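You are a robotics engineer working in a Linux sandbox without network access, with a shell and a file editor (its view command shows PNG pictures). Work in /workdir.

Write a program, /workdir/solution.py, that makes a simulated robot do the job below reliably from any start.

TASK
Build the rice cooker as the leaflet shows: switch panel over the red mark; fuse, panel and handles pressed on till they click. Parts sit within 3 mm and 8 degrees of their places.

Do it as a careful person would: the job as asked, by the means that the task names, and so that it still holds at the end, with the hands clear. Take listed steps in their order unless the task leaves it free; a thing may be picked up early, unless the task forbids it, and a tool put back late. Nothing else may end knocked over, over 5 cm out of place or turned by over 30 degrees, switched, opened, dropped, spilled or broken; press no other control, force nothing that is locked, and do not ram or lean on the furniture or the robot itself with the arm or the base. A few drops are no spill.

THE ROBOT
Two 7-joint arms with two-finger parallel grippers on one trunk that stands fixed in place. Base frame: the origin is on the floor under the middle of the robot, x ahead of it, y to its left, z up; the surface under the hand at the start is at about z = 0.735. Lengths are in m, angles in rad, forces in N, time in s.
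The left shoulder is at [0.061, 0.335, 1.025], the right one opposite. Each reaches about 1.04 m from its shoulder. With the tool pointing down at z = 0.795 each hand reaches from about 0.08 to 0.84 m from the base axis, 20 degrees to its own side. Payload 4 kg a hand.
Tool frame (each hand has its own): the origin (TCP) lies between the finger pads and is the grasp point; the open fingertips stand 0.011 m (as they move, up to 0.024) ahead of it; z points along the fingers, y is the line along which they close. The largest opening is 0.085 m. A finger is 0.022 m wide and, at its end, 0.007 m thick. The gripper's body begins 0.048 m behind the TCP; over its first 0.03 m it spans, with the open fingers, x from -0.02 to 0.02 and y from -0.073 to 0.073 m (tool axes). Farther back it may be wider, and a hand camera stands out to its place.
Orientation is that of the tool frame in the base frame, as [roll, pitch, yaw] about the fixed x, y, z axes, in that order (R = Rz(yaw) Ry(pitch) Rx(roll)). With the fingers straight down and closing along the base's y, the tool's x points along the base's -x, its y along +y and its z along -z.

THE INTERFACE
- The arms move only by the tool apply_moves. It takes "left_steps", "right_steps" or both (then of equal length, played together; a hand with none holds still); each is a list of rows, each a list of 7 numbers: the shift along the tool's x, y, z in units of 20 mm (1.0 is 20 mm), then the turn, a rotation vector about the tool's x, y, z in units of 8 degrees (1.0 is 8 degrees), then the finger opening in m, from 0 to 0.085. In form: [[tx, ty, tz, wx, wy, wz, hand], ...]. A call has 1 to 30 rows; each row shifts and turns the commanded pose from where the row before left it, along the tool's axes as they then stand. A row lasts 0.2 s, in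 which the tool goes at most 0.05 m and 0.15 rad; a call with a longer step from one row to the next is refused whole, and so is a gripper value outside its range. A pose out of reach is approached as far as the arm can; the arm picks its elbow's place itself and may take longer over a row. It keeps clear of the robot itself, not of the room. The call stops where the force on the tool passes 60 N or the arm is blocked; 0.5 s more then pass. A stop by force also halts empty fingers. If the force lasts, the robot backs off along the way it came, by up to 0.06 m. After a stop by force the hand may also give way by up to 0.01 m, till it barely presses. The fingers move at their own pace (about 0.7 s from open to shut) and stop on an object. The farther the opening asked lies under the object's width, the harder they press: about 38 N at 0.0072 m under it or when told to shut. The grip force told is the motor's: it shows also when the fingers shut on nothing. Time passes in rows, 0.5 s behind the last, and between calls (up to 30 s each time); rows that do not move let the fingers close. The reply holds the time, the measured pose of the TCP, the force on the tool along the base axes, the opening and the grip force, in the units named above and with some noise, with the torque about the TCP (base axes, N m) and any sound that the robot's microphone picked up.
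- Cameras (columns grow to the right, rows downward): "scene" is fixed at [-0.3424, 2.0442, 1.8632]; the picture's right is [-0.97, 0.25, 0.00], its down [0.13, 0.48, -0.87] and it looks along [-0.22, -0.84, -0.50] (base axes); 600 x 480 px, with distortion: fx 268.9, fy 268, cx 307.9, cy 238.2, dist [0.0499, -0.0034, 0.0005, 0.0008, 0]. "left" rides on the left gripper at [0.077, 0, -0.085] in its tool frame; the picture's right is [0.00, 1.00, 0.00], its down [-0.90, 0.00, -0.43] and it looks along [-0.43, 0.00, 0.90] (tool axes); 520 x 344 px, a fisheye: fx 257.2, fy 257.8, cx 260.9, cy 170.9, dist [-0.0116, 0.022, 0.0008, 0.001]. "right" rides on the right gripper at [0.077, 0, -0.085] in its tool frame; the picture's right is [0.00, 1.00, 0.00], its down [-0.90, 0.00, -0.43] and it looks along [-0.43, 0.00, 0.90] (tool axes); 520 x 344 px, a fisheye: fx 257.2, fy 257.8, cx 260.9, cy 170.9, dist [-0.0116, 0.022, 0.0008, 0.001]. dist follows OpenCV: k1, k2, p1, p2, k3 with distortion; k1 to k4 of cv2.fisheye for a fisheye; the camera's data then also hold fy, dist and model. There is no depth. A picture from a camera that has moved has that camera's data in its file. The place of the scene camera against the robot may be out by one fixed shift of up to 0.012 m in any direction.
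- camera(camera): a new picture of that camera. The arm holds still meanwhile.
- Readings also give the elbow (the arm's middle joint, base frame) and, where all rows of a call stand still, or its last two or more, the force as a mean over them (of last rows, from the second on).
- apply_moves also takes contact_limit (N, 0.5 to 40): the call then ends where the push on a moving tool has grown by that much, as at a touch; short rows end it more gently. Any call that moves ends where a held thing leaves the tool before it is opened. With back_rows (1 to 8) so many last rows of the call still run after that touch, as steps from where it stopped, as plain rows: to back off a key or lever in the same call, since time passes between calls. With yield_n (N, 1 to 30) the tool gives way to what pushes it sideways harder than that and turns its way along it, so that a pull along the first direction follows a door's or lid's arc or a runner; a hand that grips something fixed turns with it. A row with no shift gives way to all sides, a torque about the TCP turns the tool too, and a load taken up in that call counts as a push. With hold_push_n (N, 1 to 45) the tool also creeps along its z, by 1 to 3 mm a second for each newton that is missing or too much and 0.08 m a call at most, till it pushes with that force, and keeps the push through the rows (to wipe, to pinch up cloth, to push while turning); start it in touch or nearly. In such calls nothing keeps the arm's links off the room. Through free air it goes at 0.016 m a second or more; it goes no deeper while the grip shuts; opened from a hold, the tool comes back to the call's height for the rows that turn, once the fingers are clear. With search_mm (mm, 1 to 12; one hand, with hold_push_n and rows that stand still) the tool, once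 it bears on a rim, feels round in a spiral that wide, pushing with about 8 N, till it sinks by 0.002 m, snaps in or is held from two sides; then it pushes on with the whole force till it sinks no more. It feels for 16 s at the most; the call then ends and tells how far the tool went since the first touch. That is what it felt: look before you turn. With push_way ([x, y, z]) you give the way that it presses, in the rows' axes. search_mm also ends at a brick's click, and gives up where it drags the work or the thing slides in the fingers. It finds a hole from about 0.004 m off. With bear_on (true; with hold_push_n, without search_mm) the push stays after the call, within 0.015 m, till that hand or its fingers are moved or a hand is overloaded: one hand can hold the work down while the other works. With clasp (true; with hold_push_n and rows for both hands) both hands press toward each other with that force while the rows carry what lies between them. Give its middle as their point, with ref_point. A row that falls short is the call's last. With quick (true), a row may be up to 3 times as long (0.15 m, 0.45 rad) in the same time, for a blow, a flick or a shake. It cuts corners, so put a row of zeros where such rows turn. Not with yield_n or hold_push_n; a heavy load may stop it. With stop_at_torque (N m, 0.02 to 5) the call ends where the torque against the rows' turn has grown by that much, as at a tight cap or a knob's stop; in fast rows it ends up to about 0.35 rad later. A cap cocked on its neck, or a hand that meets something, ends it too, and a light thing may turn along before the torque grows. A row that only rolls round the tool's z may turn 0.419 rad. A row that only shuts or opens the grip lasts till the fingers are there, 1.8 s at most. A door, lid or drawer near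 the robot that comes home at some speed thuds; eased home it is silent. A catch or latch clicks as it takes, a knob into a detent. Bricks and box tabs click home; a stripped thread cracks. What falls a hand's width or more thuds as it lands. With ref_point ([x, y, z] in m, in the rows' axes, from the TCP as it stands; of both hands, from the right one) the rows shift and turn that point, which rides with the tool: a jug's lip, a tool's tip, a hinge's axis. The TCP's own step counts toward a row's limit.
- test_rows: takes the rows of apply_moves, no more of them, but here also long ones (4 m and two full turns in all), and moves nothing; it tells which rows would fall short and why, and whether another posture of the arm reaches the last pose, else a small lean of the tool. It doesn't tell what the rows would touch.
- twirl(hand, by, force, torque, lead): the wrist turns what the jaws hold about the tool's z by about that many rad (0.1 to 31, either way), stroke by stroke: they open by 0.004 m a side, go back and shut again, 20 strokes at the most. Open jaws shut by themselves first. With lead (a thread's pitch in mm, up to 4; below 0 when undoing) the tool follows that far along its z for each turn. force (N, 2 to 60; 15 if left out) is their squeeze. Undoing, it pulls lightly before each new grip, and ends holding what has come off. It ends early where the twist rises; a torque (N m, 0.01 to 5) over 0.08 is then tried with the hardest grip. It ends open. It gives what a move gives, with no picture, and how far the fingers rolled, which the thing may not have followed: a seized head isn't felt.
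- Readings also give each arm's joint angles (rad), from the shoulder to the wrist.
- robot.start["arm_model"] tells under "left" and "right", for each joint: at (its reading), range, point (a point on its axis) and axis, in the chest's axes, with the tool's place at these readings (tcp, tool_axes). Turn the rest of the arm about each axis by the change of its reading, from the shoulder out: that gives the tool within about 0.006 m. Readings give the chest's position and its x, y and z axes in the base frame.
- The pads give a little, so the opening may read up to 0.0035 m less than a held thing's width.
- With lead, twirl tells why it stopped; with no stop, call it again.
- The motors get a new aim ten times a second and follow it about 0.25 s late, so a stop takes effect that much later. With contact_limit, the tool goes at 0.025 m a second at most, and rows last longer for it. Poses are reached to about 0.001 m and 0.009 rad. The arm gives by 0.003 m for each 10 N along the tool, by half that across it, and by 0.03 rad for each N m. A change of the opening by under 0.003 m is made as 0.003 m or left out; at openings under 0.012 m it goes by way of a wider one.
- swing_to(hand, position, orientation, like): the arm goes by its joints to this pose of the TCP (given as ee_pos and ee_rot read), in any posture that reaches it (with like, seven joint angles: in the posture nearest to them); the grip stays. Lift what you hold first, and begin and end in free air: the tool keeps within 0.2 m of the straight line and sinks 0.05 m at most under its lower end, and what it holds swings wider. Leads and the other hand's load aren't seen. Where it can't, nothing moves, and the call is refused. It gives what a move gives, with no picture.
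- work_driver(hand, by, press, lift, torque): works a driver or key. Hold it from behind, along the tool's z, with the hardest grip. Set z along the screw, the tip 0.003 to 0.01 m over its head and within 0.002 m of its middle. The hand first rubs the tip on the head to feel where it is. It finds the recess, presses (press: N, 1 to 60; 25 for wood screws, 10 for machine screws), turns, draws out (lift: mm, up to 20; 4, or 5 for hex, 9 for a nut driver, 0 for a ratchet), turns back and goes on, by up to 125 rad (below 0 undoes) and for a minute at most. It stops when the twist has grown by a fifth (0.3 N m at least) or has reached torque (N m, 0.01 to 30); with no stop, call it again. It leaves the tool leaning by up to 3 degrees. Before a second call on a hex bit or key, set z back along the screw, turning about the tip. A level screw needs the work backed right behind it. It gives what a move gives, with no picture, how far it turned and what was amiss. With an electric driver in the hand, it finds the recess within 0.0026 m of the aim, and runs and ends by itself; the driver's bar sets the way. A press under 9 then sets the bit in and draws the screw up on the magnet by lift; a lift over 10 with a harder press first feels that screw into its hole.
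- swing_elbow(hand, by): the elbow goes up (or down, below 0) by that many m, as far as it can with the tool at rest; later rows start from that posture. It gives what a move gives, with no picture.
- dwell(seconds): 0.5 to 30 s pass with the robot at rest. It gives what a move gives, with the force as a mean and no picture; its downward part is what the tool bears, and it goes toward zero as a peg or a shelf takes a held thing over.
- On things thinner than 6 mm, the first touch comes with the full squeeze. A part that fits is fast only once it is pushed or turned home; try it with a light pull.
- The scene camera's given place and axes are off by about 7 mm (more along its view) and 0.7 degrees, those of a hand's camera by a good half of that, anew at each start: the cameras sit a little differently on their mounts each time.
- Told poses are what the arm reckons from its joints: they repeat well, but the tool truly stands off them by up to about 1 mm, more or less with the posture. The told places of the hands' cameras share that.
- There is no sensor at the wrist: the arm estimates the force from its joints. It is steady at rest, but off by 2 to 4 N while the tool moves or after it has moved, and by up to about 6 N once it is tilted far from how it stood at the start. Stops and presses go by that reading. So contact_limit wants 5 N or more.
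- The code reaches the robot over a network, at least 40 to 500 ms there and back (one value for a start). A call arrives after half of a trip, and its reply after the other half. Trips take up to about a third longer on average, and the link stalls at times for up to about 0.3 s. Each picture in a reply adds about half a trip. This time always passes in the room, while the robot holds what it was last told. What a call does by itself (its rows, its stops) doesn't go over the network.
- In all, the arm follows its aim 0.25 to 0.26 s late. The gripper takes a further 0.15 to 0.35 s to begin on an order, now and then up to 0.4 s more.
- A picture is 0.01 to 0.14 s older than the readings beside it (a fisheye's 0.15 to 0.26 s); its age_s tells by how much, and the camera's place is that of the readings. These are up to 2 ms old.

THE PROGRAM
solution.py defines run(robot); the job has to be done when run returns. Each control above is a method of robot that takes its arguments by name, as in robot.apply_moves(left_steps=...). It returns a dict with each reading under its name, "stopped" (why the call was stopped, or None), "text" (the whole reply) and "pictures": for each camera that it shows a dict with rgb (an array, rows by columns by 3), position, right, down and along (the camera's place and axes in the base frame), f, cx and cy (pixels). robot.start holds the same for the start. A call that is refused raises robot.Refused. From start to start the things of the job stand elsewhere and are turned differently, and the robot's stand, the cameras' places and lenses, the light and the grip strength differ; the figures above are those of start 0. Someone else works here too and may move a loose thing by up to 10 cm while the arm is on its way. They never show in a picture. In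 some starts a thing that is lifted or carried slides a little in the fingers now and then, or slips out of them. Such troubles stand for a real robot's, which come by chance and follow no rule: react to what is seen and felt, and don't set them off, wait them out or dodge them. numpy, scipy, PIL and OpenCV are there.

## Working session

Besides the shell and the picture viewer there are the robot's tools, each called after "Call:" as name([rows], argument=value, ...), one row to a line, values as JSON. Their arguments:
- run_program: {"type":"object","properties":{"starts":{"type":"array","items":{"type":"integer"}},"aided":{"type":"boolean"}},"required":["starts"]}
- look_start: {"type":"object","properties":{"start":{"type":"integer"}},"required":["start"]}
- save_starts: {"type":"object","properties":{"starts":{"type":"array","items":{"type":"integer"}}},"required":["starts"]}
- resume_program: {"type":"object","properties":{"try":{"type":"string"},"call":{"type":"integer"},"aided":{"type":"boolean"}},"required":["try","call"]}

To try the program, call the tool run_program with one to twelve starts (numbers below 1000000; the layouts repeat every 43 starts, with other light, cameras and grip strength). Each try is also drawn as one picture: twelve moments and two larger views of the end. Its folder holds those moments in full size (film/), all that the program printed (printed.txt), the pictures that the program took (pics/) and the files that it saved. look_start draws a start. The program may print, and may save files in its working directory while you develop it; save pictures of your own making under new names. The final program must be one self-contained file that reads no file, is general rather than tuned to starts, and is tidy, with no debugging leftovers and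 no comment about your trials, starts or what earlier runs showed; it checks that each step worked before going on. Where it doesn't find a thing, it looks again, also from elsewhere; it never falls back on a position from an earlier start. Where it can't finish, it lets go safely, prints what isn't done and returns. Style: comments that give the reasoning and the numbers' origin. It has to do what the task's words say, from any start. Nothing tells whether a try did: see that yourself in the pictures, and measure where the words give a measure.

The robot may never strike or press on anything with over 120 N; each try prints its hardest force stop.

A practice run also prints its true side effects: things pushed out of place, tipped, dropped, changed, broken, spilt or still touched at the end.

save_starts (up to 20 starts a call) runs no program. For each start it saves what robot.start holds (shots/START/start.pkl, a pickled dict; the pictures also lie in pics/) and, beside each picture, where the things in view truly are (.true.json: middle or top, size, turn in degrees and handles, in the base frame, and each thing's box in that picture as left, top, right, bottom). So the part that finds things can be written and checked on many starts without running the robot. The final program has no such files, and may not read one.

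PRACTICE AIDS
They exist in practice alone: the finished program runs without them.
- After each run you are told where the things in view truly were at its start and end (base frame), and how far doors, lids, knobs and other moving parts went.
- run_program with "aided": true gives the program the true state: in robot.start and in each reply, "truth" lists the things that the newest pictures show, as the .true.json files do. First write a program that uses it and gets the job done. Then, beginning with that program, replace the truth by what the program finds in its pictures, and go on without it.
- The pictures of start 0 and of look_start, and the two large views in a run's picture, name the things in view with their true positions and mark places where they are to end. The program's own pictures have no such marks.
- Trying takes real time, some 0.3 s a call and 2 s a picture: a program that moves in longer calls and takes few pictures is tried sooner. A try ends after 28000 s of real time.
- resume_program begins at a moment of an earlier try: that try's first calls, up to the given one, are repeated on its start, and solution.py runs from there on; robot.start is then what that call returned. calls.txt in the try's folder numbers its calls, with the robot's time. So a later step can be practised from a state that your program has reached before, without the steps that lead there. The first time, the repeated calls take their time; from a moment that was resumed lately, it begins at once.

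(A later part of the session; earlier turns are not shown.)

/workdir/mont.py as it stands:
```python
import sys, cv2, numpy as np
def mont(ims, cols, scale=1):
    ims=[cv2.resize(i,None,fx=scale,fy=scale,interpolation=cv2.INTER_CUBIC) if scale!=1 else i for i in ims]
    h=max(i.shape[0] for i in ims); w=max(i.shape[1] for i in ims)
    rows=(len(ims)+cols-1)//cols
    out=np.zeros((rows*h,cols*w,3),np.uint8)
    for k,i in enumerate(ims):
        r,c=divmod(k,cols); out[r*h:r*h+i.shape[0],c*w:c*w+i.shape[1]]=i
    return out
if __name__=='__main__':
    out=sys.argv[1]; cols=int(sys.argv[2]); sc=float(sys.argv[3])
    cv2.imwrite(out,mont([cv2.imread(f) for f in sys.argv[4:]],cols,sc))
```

Call:
run_program(starts=[641,644,602,606,610,613,617,620,624,627,630,634])

```text
start 641: the program ran to its end; ended at 1583 s after 905 calls; force stops 0; side effects: none; picture: runs/068_start641/film.png
truly, at the start (base frame, m): rice cooker base middle [0.657, -0.214, 0.748], turned -89.0 degrees; ceramic post middle [0.484, -0.165, 0.746], turned -54.0 degrees; ceramic post middle [0.428, -0.065, 0.746], turned 49.0 degrees; ceramic post middle [0.515, -0.314, 0.746], turned 135.0 degrees; switch arm middle [0.428, -0.234, 0.739], turned -53.0 degrees; sensor spring middle [0.523, -0.131, 0.741], turned 56.0 degrees; heating plate middle [0.505, 0.104, 0.745], turned -20.0 degrees; rice cooker shell middle [0.751, 0.03, 0.785], turned -90.0 degrees; inner pot middle [0.757, -0.468, 0.78], turned -92.0 degrees; rice cooker lid middle [0.494, -0.444, 0.756], turned -153.0 degrees; thermal fuse middle [0.54, -0.203, 0.741], turned -88.0 degrees; switch panel middle [0.687, -0.344, 0.743], turned 113.0 degrees; side handle middle [0.786, -0.176, 0.744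], turned 103.0 degrees; side handle middle [0.806, -0.323, 0.744], turned -82.0 degrees; steel thumb nut middle [0.53, 0.213, 0.741], turned -90.0 degrees; steel thumb nut middle [0.585, 0.213, 0.741], turned -90.0 degrees
truly, at the end (base frame, m): rice cooker base middle [0.657, -0.214, 0.748], turned -89.0 degrees; rice cooker shell middle [0.648, -0.214, 0.801], turned -88.0 degrees; inner pot middle [0.657, -0.214, 0.818], turned -89.0 degrees; rice cooker lid middle [0.658, -0.214, 0.877], turned -151.0 degrees; switch panel middle [0.566, -0.218, 0.787], turned -88.0 degrees; side handle middle [0.654, -0.12, 0.83], turned 93.0 degrees; side handle middle [0.661, -0.309, 0.83], turned 92.0 degrees; motor end bell middle [0.575, 0.293, 0.754], turned 0.0 degrees; motor stator middle [0.575, 0.378, 0.753], turned 0.0 degrees; steel thumb nut middle [0.53, 0.213, 0.741], turned -90.0 degrees; steel thumb nut middle [0.585, 0.213, 0.741], turned -90.0 degrees; front fan guard middle [0.75, 0.271, 0.754], turned 0.0 degrees; motor rotor middle [0.805, 0.408, 0.8], turned -90.0 degrees; guard cap middle [0.805, 0.481, 0.742], turned -90.0 degrees
the switch arm has slipped out of the fingers; looking again
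the side handle has slipped out of the fingers; looking again
The rice cooker is built.

start 644: the program ran to its end; ended at 1440 s after 792 calls; force stops 0; side effects: none; picture: runs/068_start644/film.png
truly, at the start (base frame, m): rice cooker base middle [0.714, -0.105, 0.748], turned -90.0 degrees; ceramic post middle [0.514, 0.001, 0.746], turned -64.0 degrees; ceramic post middle [0.617, 0.238, 0.746], turned -119.0 degrees; ceramic post middle [0.567, -0.22, 0.746], turned -119.0 degrees; switch arm middle [0.451, -0.023, 0.739], turned -39.0 degrees; sensor spring middle [0.832, -0.09, 0.741], turned -161.0 degrees; heating plate middle [0.625, 0.13, 0.745], turned -90.0 degrees; pot sensor middle [0.846, -0.243, 0.743], turned -143.0 degrees; rice cooker shell middle [0.8, 0.133, 0.785], turned -90.0 degrees; inner pot middle [0.744, -0.364, 0.78], turned -87.0 degrees; rice cooker lid middle [0.443, -0.383, 0.756], turned 7.0 degrees; thermal fuse middle [0.854, -0.155, 0.741], turned 83.0 degrees; switch panel middle [0.757, -0.241, 0.743], turned -133.0 degrees; side handle middle [0.588, -0.105, 0.744], turned -49.0 degrees; side handle middle [0.662, 0.019, 0.744], turned 104.0 degrees; steel thumb nut middle [0.58, 0.313, 0.741], turned -90.0 degrees
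truly, at the end (base frame, m): rice cooker base middle [0.715, -0.105, 0.748], turned -90.0 degrees; rice cooker shell middle [0.706, -0.105, 0.801], turned -90.0 degrees; inner pot middle [0.715, -0.105, 0.818], turned -86.0 degrees; rice cooker lid middle [0.715, -0.104, 0.877], turned 83.0 degrees; switch panel middle [0.624, -0.105, 0.787], turned -90.0 degrees; side handle middle [0.716, -0.2, 0.83], turned 89.0 degrees; motor end bell middle [0.625, 0.393, 0.754], turned 0.0 degrees; motor stator middle [0.625, 0.478, 0.753], turned 0.0 degrees; front fan guard middle [0.8, 0.371, 0.754], turned 0.0 degrees; motor rotor middle [0.855, 0.508, 0.8], turned -90.0 degrees; guard cap middle [0.855, 0.581, 0.742], turned -90.0 degrees
the fingers did not close on the ceramic post; looking again
The rice cooker is built.

start 602: the program ran to its end; ended at 1379 s after 730 calls; force stops 0; side effects: none; picture: runs/068_start602/film.png
truly, at the start (base frame, m): rice cooker base middle [0.624, -0.098, 0.748], turned -98.0 degrees; ceramic post middle [0.381, 0.036, 0.746], turned 8.0 degrees; ceramic post middle [0.437, 0.021, 0.746], turned 138.0 degrees; ceramic post middle [0.517, -0.238, 0.746], turned 51.0 degrees; switch arm middle [0.391, -0.163, 0.739], turned -162.0 degrees; sensor spring middle [0.651, -0.224, 0.741], turned 68.0 degrees; heating plate middle [0.386, 0.161, 0.745], turned -135.0 degrees; rice cooker shell middle [0.608, 0.115, 0.785], turned -89.0 degrees; inner pot middle [0.715, -0.36, 0.78], turned -90.0 degrees; rice cooker lid middle [0.464, -0.358, 0.756], turned -97.0 degrees; thermal fuse middle [0.753, -0.069, 0.741], turned 67.0 degrees; switch panel middle [0.482, -0.07, 0.743], turned -115.0 degrees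; side handle middle [0.373, -0.073, 0.744], turned -145.0 degrees; side handle middle [0.595, -0.263, 0.744], turned -42.0 degrees; steel thumb nut middle [0.48, 0.313, 0.741], turned -90.0 degrees; steel thumb nut middle [0.535, 0.313, 0.741], turned -90.0 degrees
truly, at the end (base frame, m): rice cooker base middle [0.625, -0.098, 0.748], turned -98.0 degrees; heating plate middle [0.626, -0.098, 0.764], turned -97.0 degrees; rice cooker shell middle [0.617, -0.096, 0.801], turned -97.0 degrees; inner pot middle [0.625, -0.098, 0.818], turned -96.0 degrees; rice cooker lid middle [0.626, -0.098, 0.877], turned -104.0 degrees; switch panel middle [0.535, -0.086, 0.787], turned -98.0 degrees; side handle middle [0.613, -0.191, 0.83], turned -98.0 degrees; motor end bell middle [0.525, 0.393, 0.754], turned 0.0 degrees; motor stator middle [0.525, 0.478, 0.753], turned 0.0 degrees; steel thumb nut middle [0.535, 0.313, 0.741], turned -90.0 degrees; front fan guard middle [0.7, 0.371, 0.754], turned 0.0 degrees; motor rotor middle [0.755, 0.508, 0.8], turned -90.0 degrees; guard cap middle [0.755, 0.581, 0.742], turned -90.0 degrees
the switch panel is not where it was; looking again
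The rice cooker is built.

start 606: the program ran to its end; ended at 1424 s after 787 calls; force stops 0; side effects: none; picture: runs/068_start606/film.png
truly, at the start (base frame, m): rice cooker base middle [0.659, -0.142, 0.748], turned -96.0 degrees; ceramic post middle [0.605, -0.006, 0.746], turned 8.0 degrees; ceramic post middle [0.523, -0.006, 0.746], turned -91.0 degrees; ceramic post middle [0.455, -0.049, 0.746], turned -43.0 degrees; switch arm middle [0.44, -0.19, 0.739], turned -30.0 degrees; heating plate middle [0.508, 0.125, 0.745], turned -146.0 degrees; pot sensor middle [0.81, -0.294, 0.743], turned 108.0 degrees; rice cooker shell middle [0.751, 0.08, 0.785], turned -90.0 degrees; inner pot middle [0.738, -0.427, 0.78], turned -95.0 degrees; rice cooker lid middle [0.463, -0.388, 0.756], turned -139.0 degrees; thermal fuse middle [0.799, -0.066, 0.741], turned -113.0 degrees; switch panel middle [0.517, -0.215, 0.743], turned 54.0 degrees; side handle middle [0.527, -0.118, 0.744], turned -25.0 degrees; side handle middle [0.732, -0.288, 0.744], turned 139.0 degrees; steel thumb nut middle [0.53, 0.263, 0.741], turned -90.0 degrees; steel thumb nut middle [0.585, 0.263, 0.741], turned -90.0 degrees
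truly, at the end (base frame, m): rice cooker base middle [0.66, -0.142, 0.748], turned -96.0 degrees; rice cooker shell middle [0.65, -0.141, 0.801], turned -96.0 degrees; inner pot middle [0.659, -0.142, 0.818], turned -102.0 degrees; rice cooker lid middle [0.659, -0.142, 0.877], turned -145.0 degrees; switch panel middle [0.568, -0.133, 0.787], turned -95.0 degrees; side handle middle [0.668, -0.048, 0.83], turned 84.0 degrees; side handle middle [0.649, -0.236, 0.83], turned -96.0 degrees; motor end bell middle [0.575, 0.343, 0.754], turned 0.0 degrees; motor stator middle [0.575, 0.428, 0.753], turned 0.0 degrees; front fan guard middle [0.75, 0.321, 0.754], turned 0.0 degrees; motor rotor middle [0.805, 0.458, 0.8], turned -90.0 degrees; guard cap middle [0.805, 0.531, 0.742], turned -90.0 degrees
the thermal fuse is not where it was; looking again
The rice cooker is built.

start 610: the program ran to its end; ended at 1296 s after 706 calls; force stops 0; side effects: none; picture: runs/068_start610/film.png
truly, at the start (base frame, m): rice cooker base middle [0.667, -0.093, 0.748], turned -85.0 degrees; ceramic post middle [0.703, -0.248, 0.746], turned 163.0 degrees; ceramic post middle [0.525, 0.036, 0.746], turned -56.0 degrees; ceramic post middle [0.625, 0.025, 0.746], turned -84.0 degrees; switch arm middle [0.53, -0.102, 0.739], turned 35.0 degrees; sensor spring middle [0.662, -0.226, 0.741], turned 80.0 degrees; heating plate middle [0.411, 0.12, 0.745], turned 42.0 degrees; rice cooker shell middle [0.751, 0.13, 0.785], turned -90.0 degrees; inner pot middle [0.74, -0.359, 0.78], turned -85.0 degrees; rice cooker lid middle [0.464, -0.279, 0.756], turned -102.0 degrees; thermal fuse middle [0.79, -0.083, 0.741], turned -41.0 degrees; switch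 panel middle [0.769, -0.222, 0.743], turned -40.0 degrees; side handle middle [0.59, 0.185, 0.744], turned -179.0 degrees; side handle middle [0.424, -0.14, 0.744], turned -143.0 degrees; steel thumb nut middle [0.53, 0.313, 0.741], turned -90.0 degrees; steel thumb nut middle [0.585, 0.313, 0.741], turned -90.0 degrees
truly, at the end (base frame, m): rice cooker base middle [0.668, -0.093, 0.748], turned -85.0 degrees; heating plate middle [0.668, -0.092, 0.764], turned 155.0 degrees; pot sensor middle [0.668, -0.092, 0.771], turned -89.0 degrees; rice cooker shell middle [0.658, -0.093, 0.801], turned -84.0 degrees; inner pot middle [0.667, -0.093, 0.818], turned -79.0 degrees; rice cooker lid middle [0.668, -0.093, 0.877], turned -96.0 degrees; switch panel middle [0.577, -0.102, 0.787], turned -84.0 degrees; side handle middle [0.658, 0.002, 0.83], turned 97.0 degrees; side handle middle [0.677, -0.186, 0.83], turned -85.0 degrees; motor end bell middle [0.575, 0.393, 0.754], turned 0.0 degrees; motor stator middle [0.575, 0.478, 0.753], turned 0.0 degrees; front fan guard middle [0.75, 0.371, 0.754], turned 0.0 degrees; motor rotor middle [0.805, 0.508, 0.8], turned -90.0 degrees; guard cap middle [0.805, 0.581, 0.742], turned -90.0 degrees
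The rice cooker is built.

start 613: the program ran to its end; ended at 1719 s after 830 calls; force stops 0; side effects: none; picture: runs/068_start613/film.png
truly, at the start (base frame, m): rice cooker base middle [0.604, -0.101, 0.748], turned -96.0 degrees; ceramic post middle [0.459, -0.013, 0.746], turned -115.0 degrees; ceramic post middle [0.359, -0.006, 0.746], turned 171.0 degrees; ceramic post middle [0.341, 0.048, 0.746], turned 10.0 degrees; sensor spring middle [0.436, 0.049, 0.741], turned 142.0 degrees; heating plate middle [0.527, 0.15, 0.745], turned -92.0 degrees; pot sensor middle [0.743, -0.224, 0.743], turned -6.0 degrees; rice cooker shell middle [0.701, 0.13, 0.785], turned -90.0 degrees; inner pot middle [0.68, -0.348, 0.78], turned -81.0 degrees; rice cooker lid middle [0.366, -0.244, 0.756], turned -75.0 degrees; thermal fuse middle [0.735, -0.103, 0.741], turned 80.0 degrees; switch panel middle [0.739, -0.171, 0.743], turned 27.0 degrees; side handle middle [0.447, -0.086, 0.744], turned -55.0 degrees; side handle middle [0.556, 0.045, 0.744], turned 35.0 degrees; steel thumb nut middle [0.535, 0.313, 0.741], turned -90.0 degrees; steel thumb nut middle [0.48, 0.313, 0.741], turned -90.0 degrees
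truly, at the end (base frame, m): rice cooker base middle [0.604, -0.1, 0.748], turned -96.0 degrees; heating plate middle [0.605, -0.1, 0.764], turned -96.0 degrees; pot sensor middle [0.606, -0.101, 0.771], turned -10.0 degrees; rice cooker shell middle [0.596, -0.099, 0.801], turned -96.0 degrees; inner pot middle [0.605, -0.1, 0.818], turned -88.0 degrees; rice cooker lid middle [0.605, -0.101, 0.877], turned -66.0 degrees; switch panel middle [0.514, -0.091, 0.787], turned -96.0 degrees; side handle middle [0.595, -0.194, 0.83], turned -97.0 degrees; side handle middle [0.615, -0.006, 0.83], turned 84.0 degrees; motor end bell middle [0.525, 0.393, 0.754], turned 0.0 degrees; motor stator middle [0.525, 0.478, 0.753], turned 0.0 degrees; front fan guard middle [0.7, 0.371, 0.754], turned 0.0 degrees; motor rotor middle [0.755, 0.508, 0.8], turned -90.0 degrees; guard cap middle [0.755, 0.581, 0.742], turned -90.0 degrees
The rice cooker is built.

start 617: the program ran to its end; ended at 1502 s after 739 calls; force stops 0; side effects: none; picture: runs/068_start617/film.png
truly, at the start (base frame, m): rice cooker base middle [0.621, -0.103, 0.748], turned -89.0 degrees; ceramic post middle [0.448, 0.011, 0.746], turned 86.0 degrees; ceramic post middle [0.543, 0.22, 0.746], turned -87.0 degrees; ceramic post middle [0.559, 0.182, 0.746], turned -36.0 degrees; switch arm middle [0.483, -0.255, 0.739], turned -4.0 degrees; heating plate middle [0.443, 0.197, 0.745], turned -164.0 degrees; pot sensor middle [0.743, -0.233, 0.743], turned 13.0 degrees; rice cooker shell middle [0.701, 0.13, 0.785], turned -90.0 degrees; inner pot middle [0.692, -0.385, 0.78], turned -90.0 degrees; rice cooker lid middle [0.339, -0.332, 0.756], turned 101.0 degrees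; thermal fuse middle [0.494, 0.012, 0.741], turned -24.0 degrees; switch panel middle [0.383, -0.135, 0.743], turned -33.0 degrees; side handle middle [0.599, -0.246, 0.744], turned 79.0 degrees; side handle middle [0.499, 0.063, 0.744], turned 121.0 degrees; steel thumb nut middle [0.48, 0.313, 0.741], turned -90.0 degrees; steel thumb nut middle [0.535, 0.313, 0.741], turned -90.0 degrees
truly, at the end (base frame, m): rice cooker base middle [0.621, -0.103, 0.748], turned -89.0 degrees; heating plate middle [0.622, -0.103, 0.764], turned 151.0 degrees; rice cooker shell middle [0.613, -0.103, 0.801], turned -89.0 degrees; inner pot middle [0.622, -0.103, 0.818], turned -89.0 degrees; rice cooker lid middle [0.622, -0.102, 0.877], turned 72.0 degrees; switch panel middle [0.531, -0.104, 0.787], turned -90.0 degrees; side handle middle [0.624, -0.197, 0.83], turned 91.0 degrees; motor end bell middle [0.525, 0.393, 0.754], turned 0.0 degrees; motor stator middle [0.525, 0.478, 0.753], turned 0.0 degrees; steel thumb nut middle [0.535, 0.313, 0.741], turned -90.0 degrees; front fan guard middle [0.7, 0.371, 0.754], turned 0.0 degrees; motor rotor middle [0.755, 0.508, 0.8], turned -90.0 degrees; guard cap middle [0.755, 0.581, 0.742], turned -90.0 degrees
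The rice cooker is built.

start 620: the program ran to its end; ended at 1294 s after 767 calls; force stops 0; side effects: none; picture: runs/068_start620/film.png
truly, at the start (base frame, m): rice cooker base middle [0.605, -0.125, 0.748], turned -88.0 degrees; ceramic post middle [0.413, -0.096, 0.746], turned 7.0 degrees; ceramic post middle [0.717, -0.147, 0.746], turned 165.0 degrees; ceramic post middle [0.629, 0.016, 0.746], turned 65.0 degrees; switch arm middle [0.356, -0.239, 0.739], turned -116.0 degrees; sensor spring middle [0.415, 0.001, 0.741], turned -160.0 degrees; heating plate middle [0.314, 0.062, 0.745], turned -93.0 degrees; pot sensor middle [0.705, 0.012, 0.743], turned 78.0 degrees; rice cooker shell middle [0.685, 0.152, 0.785], turned -85.0 degrees; inner pot middle [0.715, -0.36, 0.78], turned -90.0 degrees; rice cooker lid middle [0.513, -0.373, 0.756], turned -99.0 degrees; thermal fuse middle [0.721, -0.035, 0.741], turned 78.0 degrees; switch panel middle [0.538, 0.015, 0.743], turned 82.0 degrees; side handle middle [0.481, -0.137, 0.744], turned 14.0 degrees; side handle middle [0.451, -0.195, 0.744], turned -100.0 degrees; steel thumb nut middle [0.48, 0.313, 0.741], turned -90.0 degrees
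truly, at the end (base frame, m): rice cooker base middle [0.606, -0.125, 0.748], turned -87.0 degrees; switch arm middle [0.578, -0.126, 0.747], turned -88.0 degrees; heating plate middle [0.607, -0.126, 0.764], turned -88.0 degrees; pot sensor middle [0.606, -0.126, 0.771], turned 77.0 degrees; rice cooker shell middle [0.597, -0.126, 0.801], turned -88.0 degrees; inner pot middle [0.607, -0.126, 0.818], turned -88.0 degrees; rice cooker lid middle [0.606, -0.126, 0.877], turned -98.0 degrees; switch panel middle [0.515, -0.129, 0.787], turned -88.0 degrees; side handle middle [0.603, -0.031, 0.83], turned 93.0 degrees; side handle middle [0.61, -0.22, 0.83], turned -89.0 degrees; motor end bell middle [0.525, 0.393, 0.754], turned 0.0 degrees; motor stator middle [0.525, 0.478, 0.753], turned 0.0 degrees; front fan guard middle [0.7, 0.371, 0.754], turned 0.0 degrees; motor rotor middle [0.755, 0.508, 0.8], turned -90.0 degrees; guard cap middle [0.755, 0.581, 0.742], turned -90.0 degrees
The rice cooker is built.

start 624: the program ran to its end; ended at 1432 s after 777 calls; force stops 0; side effects: none; picture: runs/068_start624/film.png
truly, at the start (base frame, m): rice cooker base middle [0.614, -0.105, 0.748], turned -90.0 degrees; ceramic post middle [0.524, -0.24, 0.746], turned -171.0 degrees; ceramic post middle [0.531, 0.028, 0.746], turned -94.0 degrees; ceramic post middle [0.358, -0.207, 0.746], turned 34.0 degrees; switch arm middle [0.442, -0.227, 0.739], turned 167.0 degrees; sensor spring middle [0.717, 0.002, 0.741], turned 175.0 degrees; heating plate middle [0.501, 0.163, 0.745], turned 80.0 degrees; pot sensor middle [0.736, -0.127, 0.743], turned -4.0 degrees; rice cooker shell middle [0.684, 0.138, 0.785], turned -88.0 degrees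; inner pot middle [0.715, -0.36, 0.78], turned -90.0 degrees; rice cooker lid middle [0.498, -0.398, 0.756], turned -154.0 degrees; thermal fuse middle [0.472, -0.09, 0.741], turned -67.0 degrees; switch panel middle [0.731, -0.246, 0.743], turned 156.0 degrees; side handle middle [0.409, -0.125, 0.744], turned 143.0 degrees; side handle middle [0.591, -0.237, 0.744], turned -53.0 degrees; steel thumb nut middle [0.535, 0.313, 0.741], turned -90.0 degrees
truly, at the end (base frame, m): rice cooker base middle [0.615, -0.105, 0.748], turned -90.0 degrees; heating plate middle [0.617, -0.105, 0.764], turned 31.0 degrees; rice cooker shell middle [0.607, -0.105, 0.801], turned -89.0 degrees; inner pot middle [0.616, -0.104, 0.818], turned -89.0 degrees; rice cooker lid middle [0.617, -0.105, 0.877], turned -152.0 degrees; switch panel middle [0.525, -0.106, 0.787], turned -90.0 degrees; side handle middle [0.618, -0.199, 0.83], turned 91.0 degrees; motor end bell middle [0.525, 0.393, 0.754], turned 0.0 degrees; motor stator middle [0.525, 0.478, 0.753], turned 0.0 degrees; steel thumb nut middle [0.48, 0.313, 0.741], turned -90.0 degrees; steel thumb nut middle [0.535, 0.313, 0.741], turned -90.0 degrees; front fan guard middle [0.7, 0.371, 0.754], turned 0.0 degrees; motor rotor middle [0.755, 0.508, 0.8], turned -90.0 degrees; guard cap middle [0.755, 0.581, 0.742], turned -90.0 degrees
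The rice cooker is built.

start 627: the program ran to its end; ended at 1209 s after 674 calls; force stops 0; side effects: none; picture: runs/068_start627/film.png
truly, at the start (base frame, m): rice cooker base middle [0.614, -0.105, 0.748], turned -90.0 degrees; ceramic post middle [0.494, -0.023, 0.746], turned 35.0 degrees; ceramic post middle [0.779, -0.186, 0.746], turned 178.0 degrees; ceramic post middle [0.494, -0.222, 0.746], turned -125.0 degrees; switch arm middle [0.439, -0.166, 0.739], turned 24.0 degrees; sensor spring middle [0.666, 0.015, 0.741], turned -10.0 degrees; heating plate middle [0.441, 0.165, 0.745], turned 147.0 degrees; pot sensor middle [0.629, -0.23, 0.743], turned -164.0 degrees; rice cooker shell middle [0.681, 0.152, 0.785], turned -95.0 degrees; inner pot middle [0.657, -0.342, 0.78], turned 1.0 degrees; rice cooker lid middle [0.424, -0.36, 0.756], turned -9.0 degrees; thermal fuse middle [0.734, -0.103, 0.741], turned 13.0 degrees; switch panel middle [0.357, -0.088, 0.743], turned -178.0 degrees; side handle middle [0.535, 0.024, 0.744], turned 169.0 degrees; side handle middle [0.438, -0.036, 0.744], turned 152.0 degrees; steel thumb nut middle [0.48, 0.313, 0.741], turned -90.0 degrees
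truly, at the end (base frame, m): rice cooker base middle [0.615, -0.105, 0.748], turned -90.0 degrees; heating plate middle [0.616, -0.105, 0.764], turned 150.0 degrees; pot sensor middle [0.616, -0.105, 0.771], turned -162.0 degrees; rice cooker shell middle [0.607, -0.105, 0.801], turned -91.0 degrees; inner pot middle [0.617, -0.105, 0.818], turned 0.0 degrees; rice cooker lid middle [0.617, -0.104, 0.877], turned -5.0 degrees; switch panel middle [0.525, -0.103, 0.787], turned -90.0 degrees; side handle middle [0.615, -0.199, 0.83], turned 89.0 degrees; side handle middle [0.618, -0.01, 0.83], turned 89.0 degrees; motor end bell middle [0.525, 0.393, 0.754], turned 0.0 degrees; motor stator middle [0.525, 0.478, 0.753], turned 0.0 degrees; steel thumb nut middle [0.48, 0.313, 0.741], turned -90.0 degrees; steel thumb nut middle [0.535, 0.313, 0.741], turned -90.0 degrees; front fan guard middle [0.7, 0.371, 0.754], turned 0.0 degrees; motor rotor middle [0.755, 0.508, 0.8], turned -90.0 degrees; guard cap middle [0.755, 0.581, 0.742], turned -90.0 degrees
The rice cooker is built.

start 630: the program ran to its end; ended at 1559 s after 884 calls; force stops 0; side effects: none; picture: runs/068_start630/film.png
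truly, at the start (base frame, m): rice cooker base middle [0.606, -0.121, 0.748], turned -90.0 degrees; ceramic post middle [0.525, 0.066, 0.746], turned 121.0 degrees; ceramic post middle [0.519, 0.024, 0.746], turned 53.0 degrees; ceramic post middle [0.381, -0.17, 0.746], turned -124.0 degrees; switch arm middle [0.739, -0.17, 0.739], turned 162.0 degrees; sensor spring middle [0.61, -0.003, 0.741], turned 96.0 degrees; heating plate middle [0.404, 0.209, 0.745], turned 69.0 degrees; pot sensor middle [0.759, -0.26, 0.743], turned 166.0 degrees; rice cooker shell middle [0.691, 0.131, 0.785], turned -91.0 degrees; inner pot middle [0.622, -0.353, 0.78], turned -98.0 degrees; rice cooker lid middle [0.333, -0.279, 0.756], turned 4.0 degrees; thermal fuse middle [0.513, 0.122, 0.741], turned -9.0 degrees; switch panel middle [0.818, -0.385, 0.743], turned -29.0 degrees; side handle middle [0.399, 0.021, 0.744], turned -155.0 degrees; side handle middle [0.476, -0.147, 0.744], turned -174.0 degrees; steel thumb nut middle [0.48, 0.313, 0.741], turned -90.0 degrees
truly, at the end (base frame, m): rice cooker base middle [0.607, -0.121, 0.748], turned -90.0 degrees; switch arm middle [0.578, -0.12, 0.747], turned -91.0 degrees; heating plate middle [0.608, -0.12, 0.764], turned 29.0 degrees; pot sensor middle [0.607, -0.12, 0.771], turned 162.0 degrees; rice cooker shell middle [0.598, -0.12, 0.801], turned -92.0 degrees; inner pot middle [0.607, -0.121, 0.818], turned -100.0 degrees; rice cooker lid middle [0.607, -0.121, 0.877], turned -28.0 degrees; switch panel middle [0.516, -0.118, 0.787], turned -92.0 degrees; side handle middle [0.61, -0.026, 0.83], turned -92.0 degrees; side handle middle [0.604, -0.215, 0.83], turned -92.0 degrees; motor end bell middle [0.525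, 0.393, 0.754], turned 0.0 degrees; motor stator middle [0.525, 0.478, 0.753], turned 0.0 degrees; steel thumb nut middle [0.48, 0.313, 0.741], turned -90.0 degrees; spacer sleeve middle [0.48, 0.543, 0.741], turned -90.0 degrees; steel thumb nut middle [0.535, 0.313, 0.741], turned -90.0 degrees; front fan guard middle [0.7, 0.371, 0.754], turned 0.0 degrees
the ceramic post is not where it was; looking again
the thermal fuse has slipped out of the fingers; looking again
the heating plate has slipped out of the fingers; looking again
the right hand was stopped in row 1 (right hand): the held thing left the tool; the commanded pose is now the measured one; looking again
no grip could bring the switch panel to its seat; looking again
The rice cooker is built.

start 634: the program ran to its end; ended at 1551 s after 715 calls; force stops 0; side effects: none; picture: runs/068_start634/film.png
truly, at the start (base frame, m): rice cooker base middle [0.697, -0.194, 0.748], turned -90.0 degrees; ceramic post middle [0.524, -0.288, 0.746], turned 123.0 degrees; ceramic post middle [0.545, -0.248, 0.746], turned -114.0 degrees; ceramic post middle [0.557, -0.285, 0.746], turned -89.0 degrees; switch arm middle [0.429, -0.255, 0.739], turned -17.0 degrees; sensor spring middle [0.819, -0.207, 0.741], turned -37.0 degrees; heating plate middle [0.514, 0.061, 0.745], turned 162.0 degrees; pot sensor middle [0.734, -0.309, 0.743], turned -5.0 degrees; rice cooker shell middle [0.721, 0.028, 0.785], turned -101.0 degrees; inner pot middle [0.757, -0.447, 0.78], turned -90.0 degrees; rice cooker lid middle [0.568, -0.482, 0.756], turned -93.0 degrees; thermal fuse middle [0.455, -0.183, 0.741], turned -121.0 degrees; switch panel middle [0.807, -0.318, 0.743], turned 88.0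 degrees; side handle middle [0.561, -0.148, 0.744], turned -63.0 degrees; side handle middle [0.582, -0.337, 0.744], turned 7.0 degrees; steel thumb nut middle [0.53, 0.213, 0.741], turned -90.0 degrees
truly, at the end (base frame, m): rice cooker base middle [0.697, -0.194, 0.748], turned -90.0 degrees; rice cooker shell middle [0.688, -0.195, 0.801], turned -91.0 degrees; inner pot middle [0.698, -0.194, 0.818], turned -93.0 degrees; rice cooker lid middle [0.698, -0.195, 0.877], turned -94.0 degrees; switch panel middle [0.606, -0.193, 0.787], turned -91.0 degrees; side handle middle [0.7, -0.1, 0.83], turned -91.0 degrees; side handle middle [0.696, -0.289, 0.83], turned 88.0 degrees; motor end bell middle [0.575, 0.293, 0.754], turned 0.0 degrees; motor stator middle [0.575, 0.378, 0.753], turned 0.0 degrees; front fan guard middle [0.75, 0.271, 0.754], turned 0.0 degrees; motor rotor middle [0.805, 0.408, 0.8], turned -90.0 degrees; guard cap middle [0.805, 0.481, 0.742], turned -90.0 degrees
the shell is not where it was; looking again
The rice cooker is built.
```

```bash
cd /workdir && cp solution.py final_068.py; cat sheet.py; python sheet.py 68; python -c "
from PIL import Image; print(Image.open('/workdir/v/sheet.png').size)"; cat v/dry1.txt v/dry2.txt | grep -v "ok $"; cat v/dry1.txt v/dry2.txt | wc -l
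```

```text
# check sheet from a try's own pictures: spring released / sensor released / looking down into the shell / lid
import sys, glob, json, os, numpy as np, cv2
from mont import mont
def cams(d):
    out=[]
    for f in sorted(glob.glob(d+'/pics/*_[lr]*.json'), key=lambda f:int(os.path.basename(f).split('_')[0])):
        if f.endswith('true.json'): continue
        j=json.load(open(f)); R=np.array([j['right'],j['down'],j['along']]).T
        T=R@np.array([[0,1,0],[-.903,0,-.43],[-.43,0,.903]])
        tcp=np.array(j['position'])-T@[.077,0,-.085]
        out.append((int(os.path.basename(f).split('_')[0]),f[:-5]+'.png',j,R,tcp,T))
    return out
def crop(c,p,r,size=300):
    n,f,j,R,tcp,T=c
    v=(p-j['position'])@R; th=np.arctan2(np.hypot(*v[:2]),v[2]); uv=np.array([j['cx'],j['cy']])+j['f']*th*v[:2]/np.hypot(*v[:2])
    h=j['f']*np.arctan(r/np.linalg.norm(v)); s=size/2/h
    im=cv2.warpAffine(cv2.imread(f),np.array([[s,0,size/2-s*uv[0]],[0,s,size/2-s*uv[1]]]),(size,size),flags=cv2.INTER_CUBIC)
    return im,n
rows=[]
for a in sys.argv[1:]:
  run,_,st=a.partition(':')
  for d in sorted(glob.glob(f'/workdir/runs/{int(run):03d}_start{st or "*"}')):
    C=cams(d); last=C[-1]; axis=(last[4]+last[5]@[.02,0,.09])[:2]
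    on=[c for c in C if np.linalg.norm(c[4][:2]-axis)<.016 and c[4][2]<.84]
    groups=[]
    for c in on:
        if groups and c[0]-groups[-1][-1][0]<14: groups[-1].append(c)
        else: groups.append([c])
    down=[c for c in C if np.linalg.norm((c[4]+c[5]@[.02,0,.09])[:2]-axis)<.008 and .92<c[4][2]<1.0]
    lid=[c for c in down if c[4][2]>last[4][2]-.002]
    shell=[c for c in down if abs(c[4][2]-.941)<.0015]
    pick=[(groups[0][-1],.75,.07),(groups[-1][-1],.77,.07),(shell[-1] if shell else down[0],.82,.125),(lid[-1],.85,.125),(lid[-2] if len(lid)>1 else lid[-1],.85,.125)]
    for c,z,r in pick:
        im,n=crop(c,np.r_[axis,z],r,256)
        cv2.putText(im,f'{d.split("start")[-1]}:{n}',(3,14),0,.5,(0,255,255),1); rows.append(im)
cv2.imwrite('/workdir/v/sheet.png',mont(rows,5))
(1280, 3072)
1 1 133s 4 ok {'no grip could bring the switch panel to its seat': 1}
4 1 82s 5 ok {'no grip could bring the ceramic post to its seat': 1}
6 1 51s 6 ok {'no grip could bring the ceramic post to its seat': 4}
8 1 34s 8 ok {'no grip could bring the thermal fuse to its seat': 1}
16 1 39s 5 ok {'the right hand has no clear way': 1}
21 1 448s 9 ok {'no grip could bring the side handle to its seat': 1}
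22 1 1s 0 FAIL CRASH 
25 1 175s 2 ok {'!! right falls short 2 mm 10 deg [ 0.84  1.23  1.17  1.92 -1': 2, '!! right falls short 0 mm 9 deg [ 0.83  1.3   1.13  1.91 -1.': 1, '!! right falls short 0 mm 8 deg [ 0.82  1.33  1.12  1.9  -1.': 2, '!! right falls short 1 mm 10 deg [ 0.84  1.23  1.17  1.92 -1': 2, '!! right falls short 9 mm 14 deg [ 0.86  1.14  1.22  1.91 -1': 1}
28 1 74s 4 ok {'no grip could bring the switch panel to its seat': 1}
42 2 26s 7 ok {'the right hand has no clear way': 1}
30 2 27s 6 ok {'no grip could bring the side handle to its seat': 1}
28 2 24s 3 ok {'no grip could bring the switch panel to its seat': 1}
22 2 1s 0 FAIL CRASH 
10 2 203s 5 ok {'the left hand has no clear way': 1}
78
```

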